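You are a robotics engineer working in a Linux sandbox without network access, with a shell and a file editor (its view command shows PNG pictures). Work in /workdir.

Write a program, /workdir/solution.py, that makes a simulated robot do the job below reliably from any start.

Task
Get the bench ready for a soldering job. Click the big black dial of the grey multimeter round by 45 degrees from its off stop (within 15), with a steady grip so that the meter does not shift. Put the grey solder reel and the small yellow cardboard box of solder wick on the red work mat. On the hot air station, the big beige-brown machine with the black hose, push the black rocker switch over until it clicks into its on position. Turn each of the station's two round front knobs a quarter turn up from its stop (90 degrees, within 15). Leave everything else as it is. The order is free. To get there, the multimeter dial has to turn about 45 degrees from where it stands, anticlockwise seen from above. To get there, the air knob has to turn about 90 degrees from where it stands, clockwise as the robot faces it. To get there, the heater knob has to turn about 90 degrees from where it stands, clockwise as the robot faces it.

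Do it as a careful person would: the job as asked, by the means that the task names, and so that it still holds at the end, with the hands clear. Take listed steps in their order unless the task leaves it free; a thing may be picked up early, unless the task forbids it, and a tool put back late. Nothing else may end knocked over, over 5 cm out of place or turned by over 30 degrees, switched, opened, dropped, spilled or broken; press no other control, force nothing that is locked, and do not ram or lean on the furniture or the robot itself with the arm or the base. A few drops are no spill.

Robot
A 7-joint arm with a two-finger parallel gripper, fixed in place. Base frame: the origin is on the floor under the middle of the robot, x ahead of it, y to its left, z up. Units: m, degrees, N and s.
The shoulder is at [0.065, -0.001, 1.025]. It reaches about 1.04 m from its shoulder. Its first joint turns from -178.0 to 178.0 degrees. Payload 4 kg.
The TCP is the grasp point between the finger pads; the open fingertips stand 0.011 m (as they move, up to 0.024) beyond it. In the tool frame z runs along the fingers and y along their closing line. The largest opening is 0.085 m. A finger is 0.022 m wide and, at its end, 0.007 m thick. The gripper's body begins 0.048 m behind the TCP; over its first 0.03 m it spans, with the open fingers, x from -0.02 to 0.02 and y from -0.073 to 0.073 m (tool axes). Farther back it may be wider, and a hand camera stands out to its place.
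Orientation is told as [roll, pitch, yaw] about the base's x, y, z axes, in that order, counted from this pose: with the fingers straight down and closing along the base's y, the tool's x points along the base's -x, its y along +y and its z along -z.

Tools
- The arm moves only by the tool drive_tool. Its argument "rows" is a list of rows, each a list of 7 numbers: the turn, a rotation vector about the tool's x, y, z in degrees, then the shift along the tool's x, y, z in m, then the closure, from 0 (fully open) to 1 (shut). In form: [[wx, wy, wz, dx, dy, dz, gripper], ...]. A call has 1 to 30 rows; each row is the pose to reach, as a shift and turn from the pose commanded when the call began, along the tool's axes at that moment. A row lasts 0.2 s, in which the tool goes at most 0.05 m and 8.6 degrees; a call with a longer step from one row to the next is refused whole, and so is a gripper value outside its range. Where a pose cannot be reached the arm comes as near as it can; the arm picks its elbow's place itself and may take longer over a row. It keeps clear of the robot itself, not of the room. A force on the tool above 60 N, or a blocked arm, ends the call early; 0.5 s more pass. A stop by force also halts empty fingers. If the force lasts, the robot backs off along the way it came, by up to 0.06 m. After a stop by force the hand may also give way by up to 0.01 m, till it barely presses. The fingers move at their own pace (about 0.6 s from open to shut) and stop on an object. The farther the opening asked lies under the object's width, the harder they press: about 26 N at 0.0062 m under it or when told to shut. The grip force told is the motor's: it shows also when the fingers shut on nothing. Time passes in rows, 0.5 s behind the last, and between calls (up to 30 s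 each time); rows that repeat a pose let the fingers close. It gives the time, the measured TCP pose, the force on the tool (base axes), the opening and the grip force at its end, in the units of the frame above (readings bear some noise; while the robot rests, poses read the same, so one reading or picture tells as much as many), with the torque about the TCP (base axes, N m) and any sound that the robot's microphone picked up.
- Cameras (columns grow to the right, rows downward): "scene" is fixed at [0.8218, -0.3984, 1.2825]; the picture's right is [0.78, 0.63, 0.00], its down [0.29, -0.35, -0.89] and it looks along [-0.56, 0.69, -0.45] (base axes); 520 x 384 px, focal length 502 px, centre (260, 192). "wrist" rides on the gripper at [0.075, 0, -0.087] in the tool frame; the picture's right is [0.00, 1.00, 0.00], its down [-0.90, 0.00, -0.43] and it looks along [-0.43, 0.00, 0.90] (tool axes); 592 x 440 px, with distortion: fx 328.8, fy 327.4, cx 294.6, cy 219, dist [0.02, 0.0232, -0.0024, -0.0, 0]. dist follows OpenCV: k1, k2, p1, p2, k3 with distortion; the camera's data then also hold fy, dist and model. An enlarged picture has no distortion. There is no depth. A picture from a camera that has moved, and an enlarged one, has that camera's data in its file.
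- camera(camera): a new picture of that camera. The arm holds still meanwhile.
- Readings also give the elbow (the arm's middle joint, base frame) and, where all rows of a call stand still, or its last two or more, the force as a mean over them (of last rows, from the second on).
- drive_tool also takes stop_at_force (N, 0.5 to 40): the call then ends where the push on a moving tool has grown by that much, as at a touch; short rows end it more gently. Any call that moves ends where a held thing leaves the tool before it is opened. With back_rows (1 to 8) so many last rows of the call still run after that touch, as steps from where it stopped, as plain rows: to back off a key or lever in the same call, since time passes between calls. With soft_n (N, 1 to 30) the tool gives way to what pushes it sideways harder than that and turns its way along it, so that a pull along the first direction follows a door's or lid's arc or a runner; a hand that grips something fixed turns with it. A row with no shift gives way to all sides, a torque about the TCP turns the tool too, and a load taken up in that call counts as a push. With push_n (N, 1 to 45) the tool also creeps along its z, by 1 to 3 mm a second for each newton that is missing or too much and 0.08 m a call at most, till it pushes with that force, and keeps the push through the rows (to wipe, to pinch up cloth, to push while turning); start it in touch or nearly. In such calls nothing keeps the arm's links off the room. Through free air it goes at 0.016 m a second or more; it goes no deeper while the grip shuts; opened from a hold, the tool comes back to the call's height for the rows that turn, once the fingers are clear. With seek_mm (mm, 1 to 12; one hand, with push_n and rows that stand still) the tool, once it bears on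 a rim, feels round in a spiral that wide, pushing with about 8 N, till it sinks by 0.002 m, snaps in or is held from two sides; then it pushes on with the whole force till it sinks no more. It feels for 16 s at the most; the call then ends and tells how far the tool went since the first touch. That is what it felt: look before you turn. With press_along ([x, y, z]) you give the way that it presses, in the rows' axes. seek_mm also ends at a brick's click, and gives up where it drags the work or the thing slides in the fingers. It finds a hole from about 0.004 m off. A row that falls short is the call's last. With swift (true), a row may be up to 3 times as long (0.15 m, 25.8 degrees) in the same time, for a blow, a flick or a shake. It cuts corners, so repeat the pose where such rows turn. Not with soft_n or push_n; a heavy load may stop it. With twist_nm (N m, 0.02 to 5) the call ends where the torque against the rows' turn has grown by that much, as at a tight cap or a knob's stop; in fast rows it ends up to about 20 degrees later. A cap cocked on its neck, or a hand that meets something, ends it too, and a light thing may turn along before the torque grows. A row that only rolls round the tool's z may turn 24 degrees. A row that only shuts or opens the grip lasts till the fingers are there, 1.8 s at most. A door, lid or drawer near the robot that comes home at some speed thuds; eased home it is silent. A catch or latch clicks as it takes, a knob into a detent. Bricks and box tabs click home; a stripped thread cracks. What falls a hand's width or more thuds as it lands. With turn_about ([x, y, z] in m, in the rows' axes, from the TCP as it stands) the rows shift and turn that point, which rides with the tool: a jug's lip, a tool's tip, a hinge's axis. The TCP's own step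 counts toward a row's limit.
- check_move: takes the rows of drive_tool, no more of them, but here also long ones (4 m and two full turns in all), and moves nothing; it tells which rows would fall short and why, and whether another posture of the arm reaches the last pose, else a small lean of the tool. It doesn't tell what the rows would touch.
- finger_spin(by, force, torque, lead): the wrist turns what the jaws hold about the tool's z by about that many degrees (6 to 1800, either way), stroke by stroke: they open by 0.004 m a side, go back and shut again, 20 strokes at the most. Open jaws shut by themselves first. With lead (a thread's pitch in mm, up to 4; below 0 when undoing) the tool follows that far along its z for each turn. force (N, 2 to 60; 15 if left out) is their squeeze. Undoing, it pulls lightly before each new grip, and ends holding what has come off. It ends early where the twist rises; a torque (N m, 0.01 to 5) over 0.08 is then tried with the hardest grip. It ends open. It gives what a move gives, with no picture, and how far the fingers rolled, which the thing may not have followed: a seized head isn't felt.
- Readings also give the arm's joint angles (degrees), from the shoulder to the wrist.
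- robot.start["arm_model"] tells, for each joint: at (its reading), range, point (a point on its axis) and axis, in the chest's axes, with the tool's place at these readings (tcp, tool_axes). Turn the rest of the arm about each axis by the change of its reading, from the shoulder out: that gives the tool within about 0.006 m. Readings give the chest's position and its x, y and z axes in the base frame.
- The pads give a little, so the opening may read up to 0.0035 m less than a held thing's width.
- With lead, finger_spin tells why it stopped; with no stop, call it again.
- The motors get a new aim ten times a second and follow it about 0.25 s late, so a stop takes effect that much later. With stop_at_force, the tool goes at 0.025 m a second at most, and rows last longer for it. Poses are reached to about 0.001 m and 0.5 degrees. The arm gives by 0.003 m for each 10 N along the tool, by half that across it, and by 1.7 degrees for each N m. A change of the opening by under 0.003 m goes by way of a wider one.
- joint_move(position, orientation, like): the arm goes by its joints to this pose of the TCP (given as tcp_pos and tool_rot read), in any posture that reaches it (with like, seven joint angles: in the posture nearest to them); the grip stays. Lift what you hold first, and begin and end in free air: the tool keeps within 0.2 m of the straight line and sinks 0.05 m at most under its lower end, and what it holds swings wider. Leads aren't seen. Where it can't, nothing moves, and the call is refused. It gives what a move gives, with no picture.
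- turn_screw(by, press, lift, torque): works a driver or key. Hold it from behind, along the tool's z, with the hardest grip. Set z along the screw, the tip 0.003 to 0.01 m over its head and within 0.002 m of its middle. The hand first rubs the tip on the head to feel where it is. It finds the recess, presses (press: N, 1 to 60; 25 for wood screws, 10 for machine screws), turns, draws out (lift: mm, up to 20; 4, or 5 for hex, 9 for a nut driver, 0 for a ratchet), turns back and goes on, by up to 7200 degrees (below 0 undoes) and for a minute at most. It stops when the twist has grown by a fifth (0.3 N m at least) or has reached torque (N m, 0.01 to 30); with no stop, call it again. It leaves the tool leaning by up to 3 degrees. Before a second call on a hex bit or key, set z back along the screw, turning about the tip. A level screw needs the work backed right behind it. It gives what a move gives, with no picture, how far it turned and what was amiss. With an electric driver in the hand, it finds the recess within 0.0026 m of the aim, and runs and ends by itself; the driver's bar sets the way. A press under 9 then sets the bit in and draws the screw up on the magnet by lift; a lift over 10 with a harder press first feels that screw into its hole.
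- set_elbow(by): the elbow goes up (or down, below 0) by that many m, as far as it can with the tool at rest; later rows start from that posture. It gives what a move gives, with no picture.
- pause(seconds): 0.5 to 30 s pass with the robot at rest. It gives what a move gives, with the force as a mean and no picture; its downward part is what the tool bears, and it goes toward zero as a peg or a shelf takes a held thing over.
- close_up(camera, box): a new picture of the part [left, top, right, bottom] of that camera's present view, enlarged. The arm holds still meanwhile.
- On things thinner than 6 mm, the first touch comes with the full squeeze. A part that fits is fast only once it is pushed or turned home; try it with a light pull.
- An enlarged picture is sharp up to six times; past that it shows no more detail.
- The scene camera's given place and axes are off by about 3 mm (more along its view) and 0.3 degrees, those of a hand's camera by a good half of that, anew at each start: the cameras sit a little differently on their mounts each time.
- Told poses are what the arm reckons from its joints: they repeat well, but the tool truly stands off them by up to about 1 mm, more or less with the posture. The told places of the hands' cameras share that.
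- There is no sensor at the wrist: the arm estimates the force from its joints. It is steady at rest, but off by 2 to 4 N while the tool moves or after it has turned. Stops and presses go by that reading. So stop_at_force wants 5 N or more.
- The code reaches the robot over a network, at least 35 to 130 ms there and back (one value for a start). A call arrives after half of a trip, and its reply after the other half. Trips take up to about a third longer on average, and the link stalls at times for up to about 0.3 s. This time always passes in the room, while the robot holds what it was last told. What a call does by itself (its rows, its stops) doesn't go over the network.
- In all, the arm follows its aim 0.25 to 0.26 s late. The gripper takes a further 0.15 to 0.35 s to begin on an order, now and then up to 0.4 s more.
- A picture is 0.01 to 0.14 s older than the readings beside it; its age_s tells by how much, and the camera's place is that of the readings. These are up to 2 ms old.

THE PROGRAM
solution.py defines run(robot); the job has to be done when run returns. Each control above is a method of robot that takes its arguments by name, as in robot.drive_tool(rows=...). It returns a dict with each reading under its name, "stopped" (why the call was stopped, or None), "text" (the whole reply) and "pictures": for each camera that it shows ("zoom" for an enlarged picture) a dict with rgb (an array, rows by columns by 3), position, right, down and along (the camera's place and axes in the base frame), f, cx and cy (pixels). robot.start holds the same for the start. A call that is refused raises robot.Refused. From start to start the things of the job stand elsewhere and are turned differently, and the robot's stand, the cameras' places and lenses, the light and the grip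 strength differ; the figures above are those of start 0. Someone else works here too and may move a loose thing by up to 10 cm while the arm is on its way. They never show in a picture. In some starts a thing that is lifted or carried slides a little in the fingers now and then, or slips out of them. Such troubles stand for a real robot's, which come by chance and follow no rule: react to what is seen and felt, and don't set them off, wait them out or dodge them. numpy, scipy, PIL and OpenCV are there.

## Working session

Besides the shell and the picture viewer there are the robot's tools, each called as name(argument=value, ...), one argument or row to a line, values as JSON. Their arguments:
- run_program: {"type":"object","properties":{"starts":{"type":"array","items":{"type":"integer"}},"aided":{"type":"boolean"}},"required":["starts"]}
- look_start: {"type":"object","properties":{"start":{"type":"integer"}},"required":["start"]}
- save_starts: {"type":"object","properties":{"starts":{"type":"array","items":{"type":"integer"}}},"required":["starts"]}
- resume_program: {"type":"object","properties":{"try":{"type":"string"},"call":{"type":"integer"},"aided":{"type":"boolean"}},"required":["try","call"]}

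Start 0 reads:
t: 0.0
tcp_pos: [0.1311, 0.353, 1.1034]
tool_rot: [-0.1, 0.0, 0.1]
contact_force: [0.0, 0.0, 0.0]
torque: [0.0, 0.0, 0.0]
opening: 0.0853
grip_force: 0.2
joint angles: [78.2, 6.5, -0.2, 89.0, 0.0, 84.6, 101.7]
elbow: [0.0752, 0.045, 1.4431]
chest position: [0.0001, -0.0, 1.0249]
chest axes: [[1.0, 0.0004, 0.0], [-0.0004, 1.0, 0.0], [0.0, 0.0, 1.0]]
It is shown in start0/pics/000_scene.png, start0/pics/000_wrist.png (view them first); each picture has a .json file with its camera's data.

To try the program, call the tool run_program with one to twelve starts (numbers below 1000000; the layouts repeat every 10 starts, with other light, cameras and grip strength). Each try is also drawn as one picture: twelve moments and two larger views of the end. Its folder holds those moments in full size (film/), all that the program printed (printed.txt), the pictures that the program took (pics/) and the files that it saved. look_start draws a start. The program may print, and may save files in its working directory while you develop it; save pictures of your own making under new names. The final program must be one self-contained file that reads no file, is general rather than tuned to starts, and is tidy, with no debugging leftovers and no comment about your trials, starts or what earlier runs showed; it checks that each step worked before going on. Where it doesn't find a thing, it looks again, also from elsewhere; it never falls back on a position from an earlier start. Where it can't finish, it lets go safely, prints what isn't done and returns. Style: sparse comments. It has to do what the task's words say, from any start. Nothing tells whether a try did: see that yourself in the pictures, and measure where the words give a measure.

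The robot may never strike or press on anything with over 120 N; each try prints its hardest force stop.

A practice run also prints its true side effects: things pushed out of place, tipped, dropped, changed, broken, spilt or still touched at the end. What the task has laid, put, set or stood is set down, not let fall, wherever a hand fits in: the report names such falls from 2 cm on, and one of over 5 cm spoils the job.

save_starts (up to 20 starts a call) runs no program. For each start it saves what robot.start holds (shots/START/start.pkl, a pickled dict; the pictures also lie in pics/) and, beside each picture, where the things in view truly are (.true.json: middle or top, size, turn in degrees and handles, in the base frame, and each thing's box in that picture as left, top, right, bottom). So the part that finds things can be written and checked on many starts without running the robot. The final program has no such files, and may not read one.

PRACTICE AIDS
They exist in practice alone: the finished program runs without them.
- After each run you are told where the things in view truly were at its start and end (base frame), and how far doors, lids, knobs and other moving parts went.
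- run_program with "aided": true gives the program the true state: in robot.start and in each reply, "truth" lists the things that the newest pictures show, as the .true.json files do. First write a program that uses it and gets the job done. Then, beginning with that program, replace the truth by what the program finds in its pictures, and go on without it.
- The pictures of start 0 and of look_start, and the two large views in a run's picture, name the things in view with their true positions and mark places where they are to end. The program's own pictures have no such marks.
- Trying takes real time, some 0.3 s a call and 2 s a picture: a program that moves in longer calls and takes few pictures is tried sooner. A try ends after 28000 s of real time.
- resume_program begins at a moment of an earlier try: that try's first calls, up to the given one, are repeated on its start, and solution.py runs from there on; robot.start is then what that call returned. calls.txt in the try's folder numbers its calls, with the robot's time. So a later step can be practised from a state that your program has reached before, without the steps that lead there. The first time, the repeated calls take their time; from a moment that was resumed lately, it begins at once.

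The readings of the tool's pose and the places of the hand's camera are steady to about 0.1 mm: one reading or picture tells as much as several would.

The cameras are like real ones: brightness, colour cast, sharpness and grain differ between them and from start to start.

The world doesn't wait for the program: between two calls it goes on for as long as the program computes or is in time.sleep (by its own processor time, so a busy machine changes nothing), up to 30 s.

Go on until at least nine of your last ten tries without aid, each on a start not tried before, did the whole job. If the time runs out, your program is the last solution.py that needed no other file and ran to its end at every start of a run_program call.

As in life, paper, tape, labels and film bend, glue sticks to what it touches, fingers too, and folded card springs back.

```bash
cd /workdir; ls -laR . | head -50; cat start0/pics/*.json; nproc; free -g; python3 -V; pip list 2>/dev/null
```

```text
.:
total 16
drwxr-xr-x  4 agent agent 4096 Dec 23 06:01 .
drwxr-xr-x 22 root  root  4096 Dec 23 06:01 ..
drwxr-xr-x  2 agent agent 4096 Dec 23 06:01 pics
drwxr-xr-x  3 agent agent 4096 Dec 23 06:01 start0

./pics:
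total 8
drwxr-xr-x 2 agent agent 4096 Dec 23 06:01 .
drwxr-xr-x 4 agent agent 4096 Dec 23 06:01 ..

./start0:
total 12
drwxr-xr-x 3 agent agent 4096 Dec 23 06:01 .
drwxr-xr-x 4 agent agent 4096 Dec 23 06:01 ..
drwxr-xr-x 2 agent agent 4096 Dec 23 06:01 pics

./start0/pics:
total 692
drwxr-xr-x 2 agent agent   4096 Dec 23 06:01 .
drwxr-xr-x 3 agent agent   4096 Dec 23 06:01 ..
-rw-r--r-- 1 agent agent    197 Jan  1  1970 000_scene.json
-rw-r--r-- 1 agent agent 316302 Jan  1  1970 000_scene.png
-rw-r--r-- 1 agent agent    269 Jan  1  1970 000_wrist.json
-rw-r--r-- 1 agent agent 371943 Jan  1  1970 000_wrist.png
{"position": [0.8218, -0.3984, 1.2825], "right": [0.7752, 0.6318, 0.0], "down": [0.2863, -0.3513, -0.8914], "along": [-0.5631, 0.691, -0.4532], "f": 502.2, "cx": 260.0, "cy": 192.0, "age_s": 0.029}{"position": [0.0564, 0.3534, 1.1897], "right": [-0.003, 1.0, -0.0008], "down": [0.9034, 0.0031, 0.4287], "along": [0.4287, 0.0004, -0.9034], "f": 328.8, "cx": 294.6, "cy": 219.0, "fy": 327.4, "dist": [0.02, 0.0232, -0.0024, -0.0, 0], "model": "radial", "age_s": 0.026}2
               total        used        free      shared  buff/cache   available
Mem:               3           0           3           0           0           3
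Swap:              0           0           0
Python 3.13.15
```

View /workdir/start0/pics/000_scene.png

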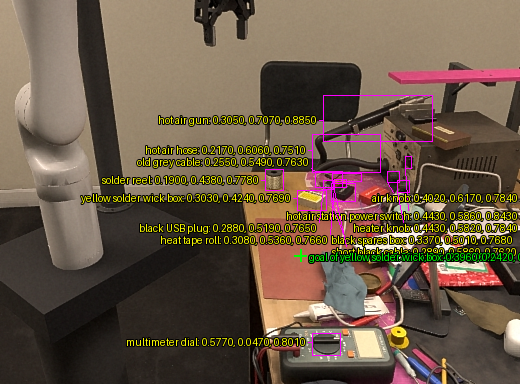

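View /workdir/start0/pics/000_wrist.png

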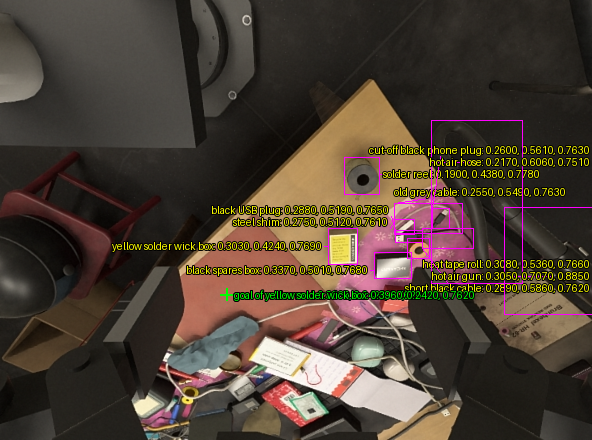

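save_starts(
  starts=[0,1,2,3,4,5,6,7,8,9,10,11,12,13,14,15,16,17,18,19],
)

```text
shots/0: start.pkl, pics/000_scene.true.json, pics/000_wrist.true.json
shots/1: start.pkl, pics/000_scene.true.json, pics/000_wrist.true.json
shots/2: start.pkl, pics/000_scene.true.json, pics/000_wrist.true.json
shots/3: start.pkl, pics/000_scene.true.json, pics/000_wrist.true.json
shots/4: start.pkl, pics/000_scene.true.json, pics/000_wrist.true.json
shots/5: start.pkl, pics/000_scene.true.json, pics/000_wrist.true.json
shots/6: start.pkl, pics/000_scene.true.json, pics/000_wrist.true.json
shots/7: start.pkl, pics/000_scene.true.json, pics/000_wrist.true.json
shots/8: start.pkl, pics/000_scene.true.json, pics/000_wrist.true.json
shots/9: start.pkl, pics/000_scene.true.json, pics/000_wrist.true.json
shots/10: start.pkl, pics/000_scene.true.json, pics/000_wrist.true.json
shots/11: start.pkl, pics/000_scene.true.json, pics/000_wrist.true.json
shots/12: start.pkl, pics/000_scene.true.json, pics/000_wrist.true.json
shots/13: start.pkl, pics/000_scene.true.json, pics/000_wrist.true.json
shots/14: start.pkl, pics/000_scene.true.json, pics/000_wrist.true.json
shots/15: start.pkl, pics/000_scene.true.json, pics/000_wrist.true.json
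shots/16: start.pkl, pics/000_scene.true.json, pics/000_wrist.true.json
shots/17: start.pkl, pics/000_scene.true.json, pics/000_wrist.true.json
shots/18: start.pkl, pics/000_scene.true.json, pics/000_wrist.true.json
shots/19: start.pkl, pics/000_scene.true.json, pics/000_wrist.true.json
```

```bash
cd /workdir; ls -R shots | head -30; cat shots/0/pics/*true.json; python3 -c "
import pickle
d=pickle.load(open('shots/0/start.pkl','rb'))
for k,v in d.items():
    if k!='pictures': print(k,v)
for k,v in d['pictures'].items(): print(k,{a:(b if a!='rgb' else b.shape) for a,b in v.items()})
import cv2,scipy,numpy;print(cv2.__version__,scipy.__version__,numpy.__version__)
"
```

```text
shots:
0
1
10
11
12
13
14
15
16
17
18
19
2
3
4
5
6
7
8
9

shots/0:
pics
start.pkl

shots/0/pics:
000_scene.json
000_scene.png
000_scene.true.json
{"time_s": 0.0, "things": [{"name": "multimeter dial", "centre": [0.577, 0.047, 0.801], "handles": [[0.577, 0.047, 0.805]], "moves": "turns", "axis": [0.0, 0.0, 1.0], "pivot": [0.577, 0.047, 0.8], "now": 0.0, "shut_open": [0.0, 225.0], "box": [312, 333, 340, 355]}, {"name": "solder reel", "centre": [0.19, 0.438, 0.778], "size": [0.039, 0.037, 0.037], "yaw": -17.0, "tilt": 0, "foot_top_z": [0.76, 0.797], "box": [265, 169, 283, 190]}, {"name": "red work mat", "top": [0.396, 0.242, 0.762], "size": [0.22, 0.13], "yaw": -45.0}, {"name": "yellow solder wick box", "centre": [0.303, 0.424, 0.769], "size": [0.04, 0.05, 0.018], "yaw": 94.0, "tilt": 0, "foot_top_z": [0.76, 0.778], "box": [297, 190, 326, 210]}, {"name": "hot air station power switch", "centre": [0.443, 0.586, 0.843], "handles": [[0.441, 0.583, 0.848]], "moves": "turns", "axis": [-0.75, 0.66, 0.0], "pivot": [0.445, 0.588, 0.843], "now": -11.0, "shut_open": [-11.0, 11.0], "box": [405, 156, 411, 168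]}, {"name": "air knob", "centre": [0.402, 0.617, 0.784], "handles": [[0.4, 0.615, 0.784]], "moves": "turns", "axis": [0.66, 0.75, 0.0], "pivot": [0.408, 0.624, 0.784], "now": 0.0, "shut_open": [0.0, 240.0], "box": [387, 171, 399, 182]}, {"name": "heater knob", "centre": [0.443, 0.582, 0.784], "handles": [[0.44, 0.58, 0.784]], "moves": "turns", "axis": [0.66, 0.75, 0.0], "pivot": [0.448, 0.589, 0.784], "now": 0.0, "shut_open": [0.0, 240.0], "box": [397, 180, 409, 192]}, {"name": "steel shim", "centre": [0.275, 0.512, 0.761], "size": [0.031, 0.008, 0.003], "yaw": -44.0, "tilt": 0, "foot_top_z": [0.76, 0.763]}, {"name": "black USB plug", "centre": [0.288, 0.519, 0.765], "size": [0.039, 0.015, 0.008], "yaw": 100.0, "tilt": 13, "foot_top_z": [0.76, 0.771], "box": [323, 180, 333, 189]}, {"name": "old grey cable", "centre": [0.255, 0.549, 0.763], "corners": [[0.282, 0.593, 0.765], [0.256, 0.581, 0.763], [0.253, 0.519, 0.762], [0.273, 0.498, 0.762]], "top_z": 0.765, "box": [315, 171, 342, 187]}, {"name": "cut-off black phone plug", "centre": [0.26, 0.561, 0.763], "size": [0.03, 0.01, 0.006], "yaw": -28.0, "tilt": 0, "foot_top_z": [0.76, 0.765]}, {"name": "black spares box", "centre": [0.337, 0.501, 0.768], "size": [0.05, 0.035, 0.016], "yaw": -85.0, "tilt": 0, "foot_top_z": [0.76, 0.776], "box": [331, 183, 355, 201]}, {"name": "heat tape roll", "centre": [0.308, 0.536, 0.766], "size": [0.028, 0.027, 0.012], "yaw": -45.0, "tilt": 0, "foot_top_z": [0.76, 0.772], "box": [334, 179, 346, 187]}, {"name": "short black cable", "centre": [0.289, 0.586, 0.762], "corners": [[0.315, 0.625, 0.761], [0.315, 0.625, 0.761], [0.285, 0.538, 0.765], [0.285, 0.538, 0.765]], "top_z": 0.765, "box": [332, 173, 361, 181]}, {"name": "hot air hose", "centre": [0.217, 0.606, 0.751], "corners": [[0.348, 0.649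, 0.784], [0.149, 0.61, 0.662], [0.167, 0.567, 0.692], [0.348, 0.649, 0.784]], "top_z": 0.84, "box": [312, 134, 380, 172]}, {"name": "hot air gun", "centre": [0.305, 0.707, 0.885], "size": [0.281, 0.039, 0.039], "yaw": -131.0, "tilt": 19, "foot_top_z": [0.821, 0.949], "box": [323, 95, 432, 141]}]}{"time_s": 0.0, "things": [{"name": "multimeter dial", "centre": [0.577, 0.047, 0.801], "handles": [[0.577, 0.047, 0.805]], "moves": "turns", "axis": [0.0, 0.0, 1.0], "pivot": [0.577, 0.047, 0.8], "now": 0.0, "shut_open": [0.0, 225.0]}, {"name": "solder reel", "centre": [0.19, 0.438, 0.778], "size": [0.039, 0.037, 0.037], "yaw": -17.0, "tilt": 0, "foot_top_z": [0.76, 0.797], "box": [344, 157, 379, 194]}, {"name": "red work mat", "top": [0.396, 0.242, 0.762], "size": [0.22, 0.13], "yaw": -45.0}, {"name": "yellow solder wick box", "centre": [0.303, 0.424, 0.769], "size": [0.04, 0.05, 0.018], "yaw": 94.0, "tilt": 0, "foot_top_z": [0.76, 0.778], "box": [328, 228, 357, 264]}, {"name": "hot air station power switch", "centre": [0.443, 0.586, 0.843], "handles": [[0.441, 0.583, 0.848]], "moves": "turns", "axis": [-0.75, 0.66, 0.0], "pivot": [0.445, 0.588, 0.843], "now": -11.0, "shut_open": [-11.0, 11.0]}, {"name": "air knob", "centre": [0.402, 0.617, 0.784], "handles": [[0.4, 0.615, 0.784]], "moves": "turns", "axis": [0.66, 0.75, 0.0], "pivot": [0.408, 0.624, 0.784], "now": 0.0, "shut_open": [0.0, 240.0]}, {"name": "heater knob", "centre": [0.443, 0.582, 0.784], "handles": [[0.44, 0.58, 0.784]], "moves": "turns", "axis": [0.66, 0.75, 0.0], "pivot": [0.448, 0.589, 0.784], "now": 0.0, "shut_open": [0.0, 240.0]}, {"name": "steel shim", "centre": [0.275, 0.512, 0.761], "size": [0.031, 0.008, 0.003], "yaw": -44.0, "tilt": 0, "foot_top_z": [0.76, 0.763], "box": [394, 219, 414, 234]}, {"name":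 "black USB plug", "centre": [0.288, 0.519, 0.765], "size": [0.039, 0.015, 0.008], "yaw": 100.0, "tilt": 13, "foot_top_z": [0.76, 0.771], "box": [395, 230, 422, 242]}, {"name": "old grey cable", "centre": [0.255, 0.549, 0.763], "corners": [[0.282, 0.593, 0.765], [0.256, 0.581, 0.763], [0.253, 0.519, 0.762], [0.273, 0.498, 0.762]], "top_z": 0.765, "box": [394, 203, 462, 233]}, {"name": "cut-off black phone plug", "centre": [0.26, 0.561, 0.763], "size": [0.03, 0.01, 0.006], "yaw": -28.0, "tilt": 0, "foot_top_z": [0.76, 0.765], "box": [432, 208, 449, 228]}, {"name": "black spares box", "centre": [0.337, 0.501, 0.768], "size": [0.05, 0.035, 0.016], "yaw": -85.0, "tilt": 0, "foot_top_z": [0.76, 0.776], "box": [374, 252, 411, 278]}, {"name": "heat tape roll", "centre": [0.308, 0.536, 0.766], "size": [0.028, 0.027, 0.012], "yaw": -45.0, "tilt": 0, "foot_top_z": [0.76, 0.772], "box": [407, 238, 429, 258]}, {"name": "short black cable", "centre": [0.289, 0.586, 0.762], "corners": [[0.315, 0.625, 0.761], [0.315, 0.625, 0.761], [0.285, 0.538, 0.765], [0.285, 0.538, 0.765]], "top_z": 0.765, "box": [422, 228, 473, 248]}, {"name": "hot air hose", "centre": [0.217, 0.606, 0.751], "corners": [[0.348, 0.649, 0.784], [0.149, 0.61, 0.662], [0.167, 0.567, 0.692], [0.348, 0.649, 0.784]], "top_z": 0.84, "box": [431, 120, 522, 283]}, {"name": "hot air gun", "centre": [0.305, 0.707, 0.885], "size": [0.281, 0.039, 0.039], "yaw": -131.0, "tilt": 19, "foot_top_z": [0.821, 0.949], "box": [504, 207, 601, 314]}]}stopped None
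text t: 0.0
tcp_pos: [0.1311, 0.353, 1.1034]
tool_rot: [-0.1, 0.0, 0.1]
contact_force: [0.0, 0.0, 0.0]
torque: [0.0, 0.0, 0.0]
opening: 0.0853
grip_force: 0.2
joint angles: [78.2, 6.5, -0.2, 89.0, 0.0, 84.6, 101.7]
elbow: [0.0752, 0.045, 1.4431]
chest position: [0.0001, -0.0, 1.0249]
chest axes: [[1.0, 0.0004, 0.0], [-0.0004, 1.0, 0.0], [0.0, 0.0, 1.0]]
t 0.0
tcp_pos [0.1311, 0.353, 1.1034]
tool_rot [-0.1, 0.0, 0.1]
contact_force [0.0, 0.0, 0.0]
torque [0.0, 0.0, 0.0]
opening 0.0853
grip_force 0.2
joint angles [78.2, 6.5, -0.2, 89.0, 0.0, 84.6, 101.7]
elbow [0.0752, 0.045, 1.4431]
chest position [0.0001, -0.0, 1.0249]
chest axes [[1.0, 0.0004, 0.0], [-0.0004, 1.0, 0.0], [0.0, 0.0, 1.0]]
arm_model {'at': [78.18, 6.46, -0.2, 89.05, 0.02, 84.56, 101.7], 'range': [[-175.0, 175.0], [-126.0, 126.0], [-175.0, 175.0], [2.0, 145.0], [-175.0, 175.0], [-117.0, 117.0], [-175.0, 175.0]], 'point': [[0.06, 0.0, -0.1284], [0.0653, -0.0011, 0.0], [0.0763, 0.0207, 0.209], [0.0749, 0.0452, 0.4181], [0.1105, 0.2497, 0.3981], [0.1315, 0.353, 0.388], [0.1313, 0.3529, 0.2205]], 'axis': [[0.0, 0.0, 1.0], [-0.9788, 0.2048, 0.0], [-0.023, -0.1101, -0.9937], [-0.9795, 0.2013, 0.0004], [-0.2004, -0.975, 0.0959], [-0.9795, 0.2013, 0.0001], [0.0003, 0.001, 1.0]], 'slides': [False, False, False, False, False, False, False], 'tcp': [0.1313, 0.3527, 0.0785], 'tool_axes': [[-1.0, -0.0014, 0.0003], [-0.0014, 1.0, -0.001], [-0.0003, -0.001, -1.0]]}
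scene {'position': array([ 0.8218, -0.3984,  1.2825]), 'right': array([0.7752, 0.6318, 0.    ]), 'down': array([ 0.2863, -0.3513, -0.8914]), 'along': array([-0.5631,  0.691 , -0.4532]), 'f': 502.2, 'cx': 260.0, 'cy': 192.0, 'age_s': 0.029, 'rgb': (384, 520, 3)}
wrist {'position': array([0.0564, 0.3534, 1.1897]), 'right': array([-3.e-03,  1.e+00, -8.e-04]), 'down': array([0.9034, 0.0031, 0.4287]), 'along': array([ 4.287e-01,  4.000e-04, -9.034e-01]), 'f': 328.8, 'cx': 294.6, 'cy': 219.0, 'fy': 327.4, 'dist': array([ 0.02  ,  0.0232, -0.0024, -0.    ,  0.    ]), 'model': 'radial', 'age_s': 0.026, 'rgb': (440, 592, 3)}
4.12.0 1.16.1 2.3.5
```

```bash
cd /workdir; cat > show_truth.py <<'E'
import json,pickle,sys,os
for s in range(20):
    d=pickle.load(open(f'shots/{s}/start.pkl','rb'))
    th={}
    for c in ('scene','wrist'):
        for t in json.load(open(f'shots/{s}/pics/000_{c}.true.json'))['things']: th.setdefault(t['name'],t)
    print('==',s,d['tcp_pos'],d['tool_rot'],d['joint angles'],d['chest position'],d['arm_model']['point'][1], 'cam',d['pictures']['scene']['position'],d['pictures']['scene']['along'],d['pictures']['scene']['f'],d['pictures']['wrist']['f'])
    for n in ['multimeter dial','solder reel','red work mat','yellow solder wick box','hot air station power switch','air knob','heater knob']:
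        t=th.get(n)
        if t: print('   ',n,{k:v for k,v in t.items() if k not in('name','moves','box')})
    print('    others',[n for n in th if n not in ['multimeter dial','solder reel','red work mat','yellow solder wick box','hot air station power switch','air knob','heater knob']])
E
python3 show_truth.py | head -100
python3 - <<'E'
import pickle,numpy as np,cv2
for c in ('scene','wrist'):
  for k in range(2):
    ims=[pickle.load(open(f'/workdir/shots/{s}/start.pkl','rb'))['pictures'][c]['rgb'] for s in range(k*6,k*6+6)]
    m=np.vstack([np.hstack(ims[:3]),np.hstack(ims[3:])])
    cv2.imwrite(f'/workdir/pics/m_{c}{k}.png',m[...,::-1])
E
```

```text
== 0 [0.1311, 0.353, 1.1034] [-0.1, 0.0, 0.1] [78.2, 6.5, -0.2, 89.0, 0.0, 84.6, 101.7] [0.0001, -0.0, 1.0249] [0.0653, -0.0011, 0.0] cam [ 0.8218 -0.3984  1.2825] [-0.5631  0.691  -0.4532] 502.2 328.8
    multimeter dial {'centre': [0.577, 0.047, 0.801], 'handles': [[0.577, 0.047, 0.805]], 'axis': [0.0, 0.0, 1.0], 'pivot': [0.577, 0.047, 0.8], 'now': 0.0, 'shut_open': [0.0, 225.0]}
    solder reel {'centre': [0.19, 0.438, 0.778], 'size': [0.039, 0.037, 0.037], 'yaw': -17.0, 'tilt': 0, 'foot_top_z': [0.76, 0.797]}
    red work mat {'top': [0.396, 0.242, 0.762], 'size': [0.22, 0.13], 'yaw': -45.0}
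    yellow solder wick box {'centre': [0.303, 0.424, 0.769], 'size': [0.04, 0.05, 0.018], 'yaw': 94.0, 'tilt': 0, 'foot_top_z': [0.76, 0.778]}
    hot air station power switch {'centre': [0.443, 0.586, 0.843], 'handles': [[0.441, 0.583, 0.848]], 'axis': [-0.75, 0.66, 0.0], 'pivot': [0.445, 0.588, 0.843], 'now': -11.0, 'shut_open': [-11.0, 11.0]}
    air knob {'centre': [0.402, 0.617, 0.784], 'handles': [[0.4, 0.615, 0.784]], 'axis': [0.66, 0.75, 0.0], 'pivot': [0.408, 0.624, 0.784], 'now': 0.0, 'shut_open': [0.0, 240.0]}
    heater knob {'centre': [0.443, 0.582, 0.784], 'handles': [[0.44, 0.58, 0.784]], 'axis': [0.66, 0.75, 0.0], 'pivot': [0.448, 0.589, 0.784], 'now': 0.0, 'shut_open': [0.0, 240.0]}
    others ['steel shim', 'black USB plug', 'old grey cable', 'cut-off black phone plug', 'black spares box', 'heat tape roll', 'short black cable', 'hot air hose', 'hot air gun']
== 1 [0.0586, 0.3716, 1.1545] [0.0, 0.0, 0.0] [91.2, 7.9, 1.4, 78.1, -0.2, 94.1, 90.2] [0.0, 0.0001, 1.0248] [0.0654, 0.0001, 0.0] cam [ 0.7036 -0.5622  1.183 ] [-0.3041  0.9002 -0.3116] 512.4 328.8
    multimeter dial {'centre': [0.683, 0.011, 0.801], 'handles': [[0.683, 0.011, 0.805]], 'axis': [0.0, 0.0, 1.0], 'pivot': [0.683, 0.011, 0.8], 'now': 0.0, 'shut_open': [0.0, 225.0]}
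    solder reel {'centre': [0.347, 0.452, 0.778], 'size': [0.039, 0.037, 0.037], 'yaw': -48.0, 'tilt': 0, 'foot_top_z': [0.76, 0.797]}
    red work mat {'top': [0.502, 0.206, 0.762], 'size': [0.22, 0.13], 'yaw': -45.0}
    yellow solder wick box {'centre': [0.321, 0.361, 0.769], 'size': [0.04, 0.05, 0.018], 'yaw': 9.0, 'tilt': 0, 'foot_top_z': [0.76, 0.778]}
    hot air station power switch {'centre': [0.549, 0.551, 0.843], 'handles': [[0.547, 0.548, 0.848]], 'axis': [-0.75, 0.66, 0.0], 'pivot': [0.551, 0.552, 0.843], 'now': -11.0, 'shut_open': [-11.0, 11.0]}
    air knob {'centre': [0.508, 0.582, 0.784], 'handles': [[0.506, 0.579, 0.784]], 'axis': [0.66, 0.75, 0.0], 'pivot': [0.514, 0.588, 0.784], 'now': 0.0, 'shut_open': [0.0, 240.0]}
    heater knob {'centre': [0.549, 0.547, 0.784], 'handles': [[0.546, 0.544, 0.784]], 'axis': [0.66, 0.75, 0.0], 'pivot': [0.554, 0.553, 0.784], 'now': 0.0, 'shut_open': [0.0, 240.0]}
    others []
== 2 [0.0235, 0.3753, 1.1549] [0.1, 0.0, 0.1] [94.9, 8.7, -0.5, 77.0, 0.1, 94.2, 84.7] [-0.0002, -0.0002, 1.0249] [0.0654, 0.0005, 0.0] cam [1.1671 0.045  1.3009] [-0.8944  0.1512 -0.4208] 476.9 328.8
    multimeter dial {'centre': [0.612, 0.011, 0.801], 'handles': [[0.612, 0.011, 0.805]], 'axis': [0.0, 0.0, 1.0], 'pivot': [0.612, 0.011, 0.8], 'now': 0.0, 'shut_open': [0.0, 225.0]}
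    solder reel {'centre': [0.27, 0.365, 0.778], 'size': [0.039, 0.037, 0.037], 'yaw': 12.0, 'tilt': 0, 'foot_top_z': [0.76, 0.797]}
    red work mat {'top': [0.432, 0.206, 0.762], 'size': [0.22, 0.13], 'yaw': -45.0}
    yellow solder wick box {'centre': [0.208, 0.39, 0.769], 'size': [0.04, 0.05, 0.018], 'yaw': -37.0, 'tilt': 0, 'foot_top_z': [0.76, 0.778]}
    hot air station power switch {'centre': [0.479, 0.551, 0.843], 'handles': [[0.476, 0.548, 0.848]], 'axis': [-0.75, 0.66, 0.0], 'pivot': [0.48, 0.552, 0.843], 'now': -11.0, 'shut_open': [-11.0, 11.0]}
    air knob {'centre': [0.438, 0.582, 0.784], 'handles': [[0.435, 0.579, 0.784]], 'axis': [0.66, 0.75, 0.0], 'pivot': [0.443, 0.588, 0.784], 'now': 0.0, 'shut_open': [0.0, 240.0]}
    heater knob {'centre': [0.478, 0.547, 0.784], 'handles': [[0.476, 0.544, 0.784]], 'axis': [0.66, 0.75, 0.0], 'pivot': [0.484, 0.553, 0.784], 'now': 0.0, 'shut_open': [0.0, 240.0]}
    others []
== 3 [0.4245, 0.1775, 1.0787] [0.1, -0.1, 0.0] [-5.8, 17.6, -43.4, 84.5, 12.1, 82.5, 142.2] [-0.0001, -0.0, 1.0248] [0.0595, -0.0053, 0.0] cam [-0.2445  0.5895  1.2662] [ 0.7375 -0.4886 -0.4663] 440.0 328.8
    multimeter dial {'centre': [0.612, -0.059, 0.801], 'handles': [[0.612, -0.059, 0.805]], 'axis': [0.0, 0.0, 1.0], 'pivot': [0.612, -0.059, 0.8], 'now': 0.0, 'shut_open': [0.0, 225.0]}
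    solder reel {'centre': [0.266, 0.253, 0.778], 'size': [0.039, 0.037, 0.037], 'yaw': 91.0, 'tilt': 0, 'foot_top_z': [0.76, 0.797]}
    red work mat {'top': [0.432, 0.136, 0.762], 'size': [0.22, 0.13], 'yaw': -45.0}
    yellow solder wick box {'centre': [0.179, 0.339, 0.769], 'size': [0.04, 0.05, 0.018], 'yaw': 18.0, 'tilt': 0, 'foot_top_z': [0.76, 0.778]}
    hot air station power switch {'centre': [0.479, 0.48, 0.843], 'handles': [[0.476, 0.477, 0.848]], 'axis': [-0.75, 0.66, 0.0], 'pivot': [0.48, 0.482, 0.843], 'now': -11.0, 'shut_open': [-11.0, 11.0]}
    air knob {'centre': [0.438, 0.511, 0.784], 'handles': [[0.435, 0.509, 0.784]], 'axis': [0.66, 0.75, 0.0], 'pivot': [0.443, 0.518, 0.784], 'now': 0.0, 'shut_open': [0.0, 240.0]}
    heater knob {'centre': [0.478, 0.476, 0.784], 'handles': [[0.476, 0.474, 0.784]], 'axis': [0.66, 0.75, 0.0], 'pivot': [0.484, 0.483, 0.784], 'now': 0.0, 'shut_open': [0.0, 240.0]}
    others ['dark blue phone', 'red rubber work mat', 'white phone battery', 'blue-grey rag', 'red hook probe', 'battery connector', 'looped white cable', 'flux tin', 'red tape liner']
== 4 [0.3273, 0.3226, 1.0806] [0.0, 0.0, 0.1] [46.2, 15.0, -5.3, 82.6, 1.4, 82.4, 128.5] [-0.0002, -0.0002, 1.0248] [0.0639, -0.0037, 0.0] cam [ 0.867  -0.5453  1.0521] [-0.5969  0.7846 -0.1677] 527.5 328.8
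    multimeter dial {'centre': [0.612, -0.059, 0.801], 'handles': [[0.612, -0.059, 0.805]], 'axis': [0.0, 0.0, 1.0], 'pivot': [0.612, -0.059, 0.8], 'now': 0.0, 'shut_open': [0.0, 225.0]}
    solder reel {'centre': [0.261, 0.33, 0.778], 'size': [0.039, 0.037, 0.037], 'yaw': -129.0, 'tilt': 0, 'foot_top_z': [0.76, 0.797]}
    red work mat {'top': [0.432, 0.136, 0.762], 'size': [0.22, 0.13], 'yaw': -45.0}
    yellow solder wick box {'centre': [0.317, 0.273, 0.769], 'size': [0.04, 0.05, 0.018], 'yaw': -36.0, 'tilt': 0, 'foot_top_z': [0.76, 0.778]}
    hot air station power switch {'centre': [0.479, 0.48, 0.843], 'handles': [[0.476, 0.477, 0.848]], 'axis': [-0.75, 0.66, 0.0], 'pivot': [0.48, 0.482, 0.843], 'now': -11.0, 'shut_open': [-11.0, 11.0]}
    air knob {'centre': [0.438, 0.511, 0.784], 'handles': [[0.435, 0.509, 0.784]], 'axis': [0.66, 0.75, 0.0], 'pivot': [0.443, 0.518, 0.784], 'now': 0.0, 'shut_open': [0.0, 240.0]}
    heater knob {'centre': [0.478, 0.476, 0.784], 'handles': [[0.476, 0.474, 0.784]], 'axis': [0.66, 0.75, 0.0], 'pivot': [0.484, 0.483, 0.784], 'now': 0.0, 'shut_open': [0.0, 240.0]}
    others ['black spares box', 'black USB plug', 'amber screw box', 'steel shim', 'heat tape roll', 'hot air gun', 'thin blue wire', 'old grey cable', 'red spares box']
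== 5 [0.2483, 0.3489, 1.0967] [-0.1, 0.0, 0.1] [59.0, 11.6, -3.2, 84.0, 0.7, 84.5, 117.9] [0.0001, 0.0, 1.0248] [0.0646, -0.0028, 0.0] cam [1.1759 0.0188 1.2704] [-0.8879  0.1723 -0.4265] 476.2 328.8
    multimeter dial {'centre': [0.612, 0.011, 0.801], 'handles': [[0.612, 0.011, 0.805]], 'axis': [0.0, 0.0, 1.0], 'pivot': [0.612, 0.011, 0.8], 'now': 0.0, 'shut_open': [0.0, 225.0]}
    solder reel {'centre': [0.24, 0.427, 0.778], 'size': [0.039, 0.037, 0.037], 'yaw': 130.0, 'tilt': 0, 'foot_top_z': [0.76, 0.797]}
    red work mat {'top': [0.432, 0.206, 0.762], 'size': [0.22, 0.13], 'yaw': -45.0}
    yellow solder wick box {'centre': [0.165, 0.4, 0.769], 'size': [0.04, 0.05, 0.018], 'yaw': -153.0, 'tilt': 0, 'foot_top_z': [0.76, 0.778]}
    hot air station power switch {'centre': [0.479, 0.55, 0.843], 'handles': [[0.477, 0.548, 0.848]], 'axis': [-0.75, 0.66, 0.0], 'pivot': [0.48, 0.552, 0.843], 'now': -11.0, 'shut_open': [-11.0, 11.0]}
    air knob {'centre': [0.438, 0.582, 0.784], 'handles': [[0.436, 0.579, 0.784]], 'axis': [0.66, 0.75, 0.0], 'pivot': [0.444, 0.588, 0.784], 'now': 0.0, 'shut_open': [0.0, 240.0]}
    heater knob {'centre': [0.478, 0.547, 0.784], 'handles': [[0.476, 0.544, 0.784]], 'axis': [0.66, 0.75, 0.0], 'pivot': [0.484, 0.553, 0.784], 'now': 0.0, 'shut_open': [0.0, 240.0]}
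    others ['steel shim', 'black USB plug', 'black spares box', 'old grey cable', 'heat tape roll', 'cut-off black phone plug', 'hot air gun', 'short black cable', 'thin blue wire']
== 6 [0.2645, 0.3765, 1.0707] [0.0, 0.0, -0.1] [59.5, 16.3, -2.5, 82.6, 0.7, 81.0, 117.9] [-0.0001, -0.0001, 1.0246] [0.0646, -0.0027, 0.0] cam [-0.3506  0.6038  1.0981] [ 0.893  -0.3728 -0.2519] 511.3 328.8
    multimeter dial {'centre': [0.577, 0.046, 0.801], 'handles': [[0.577, 0.046, 0.805]], 'axis': [0.0, 0.0, 1.0], 'pivot': [0.577, 0.046, 0.8], 'now': 0.0, 'shut_open': [0.0, 225.0]}
    solder reel {'centre': [0.3, 0.426, 0.778], 'size': [0.039, 0.037, 0.037], 'yaw': 38.0, 'tilt': 0, 'foot_top_z': [0.76, 0.797]}
    red work mat {'top': [0.396, 0.242, 0.762], 'size': [0.22, 0.13], 'yaw': -45.0}
    yellow solder wick box {'centre': [0.219, 0.403, 0.769], 'size': [0.04, 0.05, 0.018], 'yaw': -21.0, 'tilt': 0, 'foot_top_z': [0.76, 0.778]}
    hot air station power switch {'centre': [0.444, 0.586, 0.843], 'handles': [[0.441, 0.583, 0.848]], 'axis': [-0.75, 0.66, 0.0], 'pivot': [0.445, 0.588, 0.843], 'now': -11.0, 'shut_open': [-11.0, 11.0]}
    air knob {'centre': [0.403, 0.617, 0.784], 'handles': [[0.4, 0.615, 0.784]], 'axis': [0.66, 0.75, 0.0], 'pivot': [0.408, 0.624, 0.784], 'now': 0.0, 'shut_open': [0.0, 240.0]}
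    heater knob {'centre': [0.443, 0.582, 0.784], 'handles': [[0.441, 0.58, 0.784]], 'axis': [0.66, 0.75, 0.0], 'pivot': [0.448, 0.589, 0.784], 'now': 0.0, 'shut_open': [0.0, 240.0]}
    others ['black spares box', 'black USB plug', 'steel shim', 'heat tape roll', 'old grey cable', 'thin blue wire', 'cut-off black phone plug', 'red tape liner', 'red spares box']
== 7 [0.4596, 0.0148, 1.066] [0.1, 0.1, -0.1] [-45.6, 29.1, -75.7, 86.9, 28.1, 85.8, 149.5] [0.0, 0.0001, 1.0248] [0.0562, -0.0038, 0.0] cam [-0.3896  0.3885  1.1766] [ 0.9276 -0.1343 -0.3485] 519.2 328.8
    multimeter dial {'centre': [0.612, 0.011, 0.801], 'handles': [[0.612, 0.011, 0.805]], 'axis': [0.0, 0.0, 1.0], 'pivot': [0.612, 0.011, 0.8], 'now': 0.0, 'shut_open': [0.0, 225.0]}
    solder reel {'centre': [0.257, 0.306, 0.778], 'size': [0.039, 0.037, 0.037], 'yaw': -153.0, 'tilt': 0, 'foot_top_z': [0.76, 0.797]}
    red work mat {'top': [0.432, 0.206, 0.762], 'size': [0.22, 0.13], 'yaw': -45.0}
    yellow solder wick box {'centre': [0.189, 0.381, 0.769], 'size': [0.04, 0.05, 0.018], 'yaw': 21.0, 'tilt': 0, 'foot_top_z': [0.76, 0.778]}
    hot air station power switch {'centre': [0.479, 0.55, 0.843], 'handles': [[0.477, 0.548, 0.848]], 'axis': [-0.75, 0.66, 0.0], 'pivot': [0.48, 0.552, 0.843], 'now': -11.0, 'shut_open': [-11.0, 11.0]}
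    air knob {'centre': [0.438, 0.582, 0.784], 'handles': [[0.436, 0.579, 0.784]], 'axis': [0.66, 0.75, 0.0], 'pivot': [0.444, 0.588, 0.784], 'now': 0.0, 'shut_open': [0.0, 240.0]}
    heater knob {'centre': [0.478, 0.547, 0.784], 'handles': [[0.476, 0.544, 0.784]], 'axis': [0.66, 0.75, 0.0], 'pivot': [0.484, 0.553, 0.784], 'now': 0.0, 'shut_open': [0.0, 240.0]}
    others ['black test lead', 'glue tube cap', 'multimeter hold button', 'dark blue phone', 'multimeter light button', 'multimeter', 'black test probe', 'screen glue tube', 'blue-grey rag']
== 8 [0.1025, 0.3618, 1.145] [-0.1, -0.1, 0.1] [83.0, 6.9, -0.1, 80.9, 0.1, 92.2, 97.0] [0.0, 0.0001, 1.0249] [0.0653, -0.0007, 0.0] cam [-0.4837  0.4217  1.1211] [ 0.968  -0.1057 -0.2274] 527.5 328.8
    multimeter dial {'centre': [0.541, 0.011, 0.801], 'handles': [[0.541, 0.011, 0.805]], 'axis': [0.0, 0.0, 1.0], 'pivot': [0.541, 0.011, 0.8], 'now': 0.0, 'shut_open': [0.0, 225.0]}
    solder reel {'centre': [0.153, 0.32, 0.778], 'size': [0.039, 0.037, 0.037], 'yaw': 138.0, 'tilt': 0, 'foot_top_z': [0.76, 0.797]}
    red work mat {'top': [0.361, 0.206, 0.762], 'size': [0.22, 0.13], 'yaw': -45.0}
    yellow solder wick box {'centre': [0.197, 0.366, 0.769], 'size': [0.04, 0.05, 0.018], 'yaw': -44.0, 'tilt': 0, 'foot_top_z': [0.76, 0.778]}
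    hot air station power switch {'centre': [0.408, 0.551, 0.843], 'handles': [[0.406, 0.548, 0.848]], 'axis': [-0.75, 0.66, 0.0], 'pivot': [0.41, 0.552, 0.843], 'now': -11.0, 'shut_open': [-11.0, 11.0]}
    air knob {'centre': [0.367, 0.582, 0.784], 'handles': [[0.365, 0.579, 0.784]], 'axis': [0.66, 0.75, 0.0], 'pivot': [0.373, 0.588, 0.784], 'now': 0.0, 'shut_open': [0.0, 240.0]}
    heater knob {'centre': [0.407, 0.547, 0.784], 'handles': [[0.405, 0.544, 0.784]], 'axis': [0.66, 0.75, 0.0], 'pivot': [0.413, 0.553, 0.784], 'now': 0.0, 'shut_open': [0.0, 240.0]}
    others ['steel shim', 'black USB plug', 'old grey cable', 'cut-off black phone plug', 'hot air gun', 'heat tape roll', 'black spares box']
== 9 [0.4549, 0.0686, 1.0826] [0.0, -0.1, 0.1] [-31.6, 21.2, -59.6, 84.4, 18.3, 84.6, 152.0] [-0.0, 0.0001, 1.025] [0.0572, -0.0046, 0.0] cam [ 0.5997 -0.6473  1.1392] [-0.273   0.9173 -0.2899] 527.5 328.8
    multimeter dial {'centre': [0.612, -0.06, 0.801], 'handles': [[0.612, -0.06, 0.805]], 'axis': [0.0, 0.0, 1.0], 'pivot': [0.612, -0.06, 0.8], 'now': 0.0, 'shut_open': [0.0, 225.0]}
    solder reel {'centre': [0.223, 0.342, 0.778], 'size': [0.039, 0.037, 0.037], 'yaw': -127.0, 'tilt': 0, 'foot_top_z': [0.76, 0.797]}
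    red work mat {'top': [0.432, 0.136, 0.762], 'size': [0.22, 0.13], 'yaw': -45.0}
    yellow solder wick box {'centre': [0.233, 0.245, 0.769], 'size': [0.04, 0.05, 0.018], 'yaw': 30.0, 'tilt': 0, 'foot_top_z': [0.76, 0.778]}
    hot air station power switch {'centre': [0.479, 0.48, 0.843], 'handles': [[0.477, 0.477, 0.848]], 'axis': [-0.75, 0.66, 0.0], 'pivot': [0.48, 0.481, 0.843], 'now': -11.0, 'shut_open': [-11.0, 11.0]}
    air knob {'centre': [0.438, 0.511, 0.784], 'handles': [[0.436, 0.508, 0.784]], 'axis': [0.66, 0.75, 0.0], 'pivot': [0.444, 0.518, 0.784], 'now': 0.0, 'shut_open': [0.0, 240.0]}
    heater knob {'centre': [0.478, 0.476, 0.784], 'handles': [[0.476, 0.473, 0.784]], 'axis': [0.66, 0.75, 0.0], 'pivot': [0.484, 0.483, 0.784], 'now': 0.0, 'shut_open': [0.0, 240.0]}
    others ['dark blue phone', 'blue-grey rag', 'glue tube cap', 'looped white cable', 'red rubber work mat', 'screen glue tube', 'multimeter hold button', 'flux tin', 'phone stand']
== 10 [0.2515, 0.28, 1.1499] [0.0, -0.1, 0.0] [55.1, 3.4, -0.3, 83.9, 0.0, 92.6, 124.6] [0.0, -0.0001, 1.0248] [0.0644, -0.0031, 0.0] cam [ 0.5034 -0.5169  1.2965] [-0.196   0.8733 -0.4459] 517.6 328.8
    multimeter dial {'centre': [0.577, 0.047, 0.801], 'handles': [[0.577, 0.047, 0.805]], 'axis': [0.0, 0.0, 1.0], 'pivot': [0.577, 0.047, 0.8], 'now': 0.0, 'shut_open': [0.0, 225.0]}
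    solder reel {'centre': [0.19, 0.438, 0.778], 'size': [0.039, 0.037, 0.037], 'yaw': -17.0, 'tilt': 0, 'foot_top_z': [0.76, 0.797]}
    red work mat {'top': [0.396, 0.242, 0.762], 'size': [0.22, 0.13], 'yaw': -45.0}
    yellow solder wick box {'centre': [0.303, 0.424, 0.769], 'size': [0.04, 0.05, 0.018], 'yaw': 94.0, 'tilt': 0, 'foot_top_z': [0.76, 0.778]}
    hot air station power switch {'centre': [0.443, 0.586, 0.843], 'handles': [[0.441, 0.583, 0.848]], 'axis': [-0.75, 0.66, 0.0], 'pivot': [0.445, 0.588, 0.843], 'now': -11.0, 'shut_open': [-11.0, 11.0]}
    air knob {'centre': [0.402, 0.617, 0.784], 'handles': [[0.4, 0.615, 0.784]], 'axis': [0.66, 0.75, 0.0], 'pivot': [0.408, 0.624, 0.784], 'now': 0.0, 'shut_open': [0.0, 240.0]}
    heater knob {'centre': [0.443, 0.582, 0.784], 'handles': [[0.44, 0.58, 0.784]], 'axis': [0.66, 0.75, 0.0], 'pivot': [0.448, 0.589, 0.784], 'now': 0.0, 'shut_open': [0.0, 240.0]}
    others ['red rubber work mat', 'black spares box']
== 11 [0.0913, 0.365, 1.0865] [0.0, 0.0, 0.1] [83.4, 7.6, -1.7, 90.8, 0.2, 81.6, 94.9] [-0.0, -0.0001, 1.0248] [0.0653, -0.0006, 0.0] cam [ 1.1953 -0.0997  1.2261] [-0.864   0.3178 -0.3906] 489.9 328.8Traceback (most recent call last):
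  File "/workdir/show_truth.py", line 10, in <module>
    if t: print('   ',n,{k:v for k,v in t.items() if k not in('name','moves','box')})
          ~~~~~^^^^^^^^^^^^^^^^^^^^^^^^^^^^^^^^^^^^^^^^^^^^^^^^^^^^^^^^^^^^^^^^^^^^^^
BrokenPipeError: [Errno 32] Broken pipe
```

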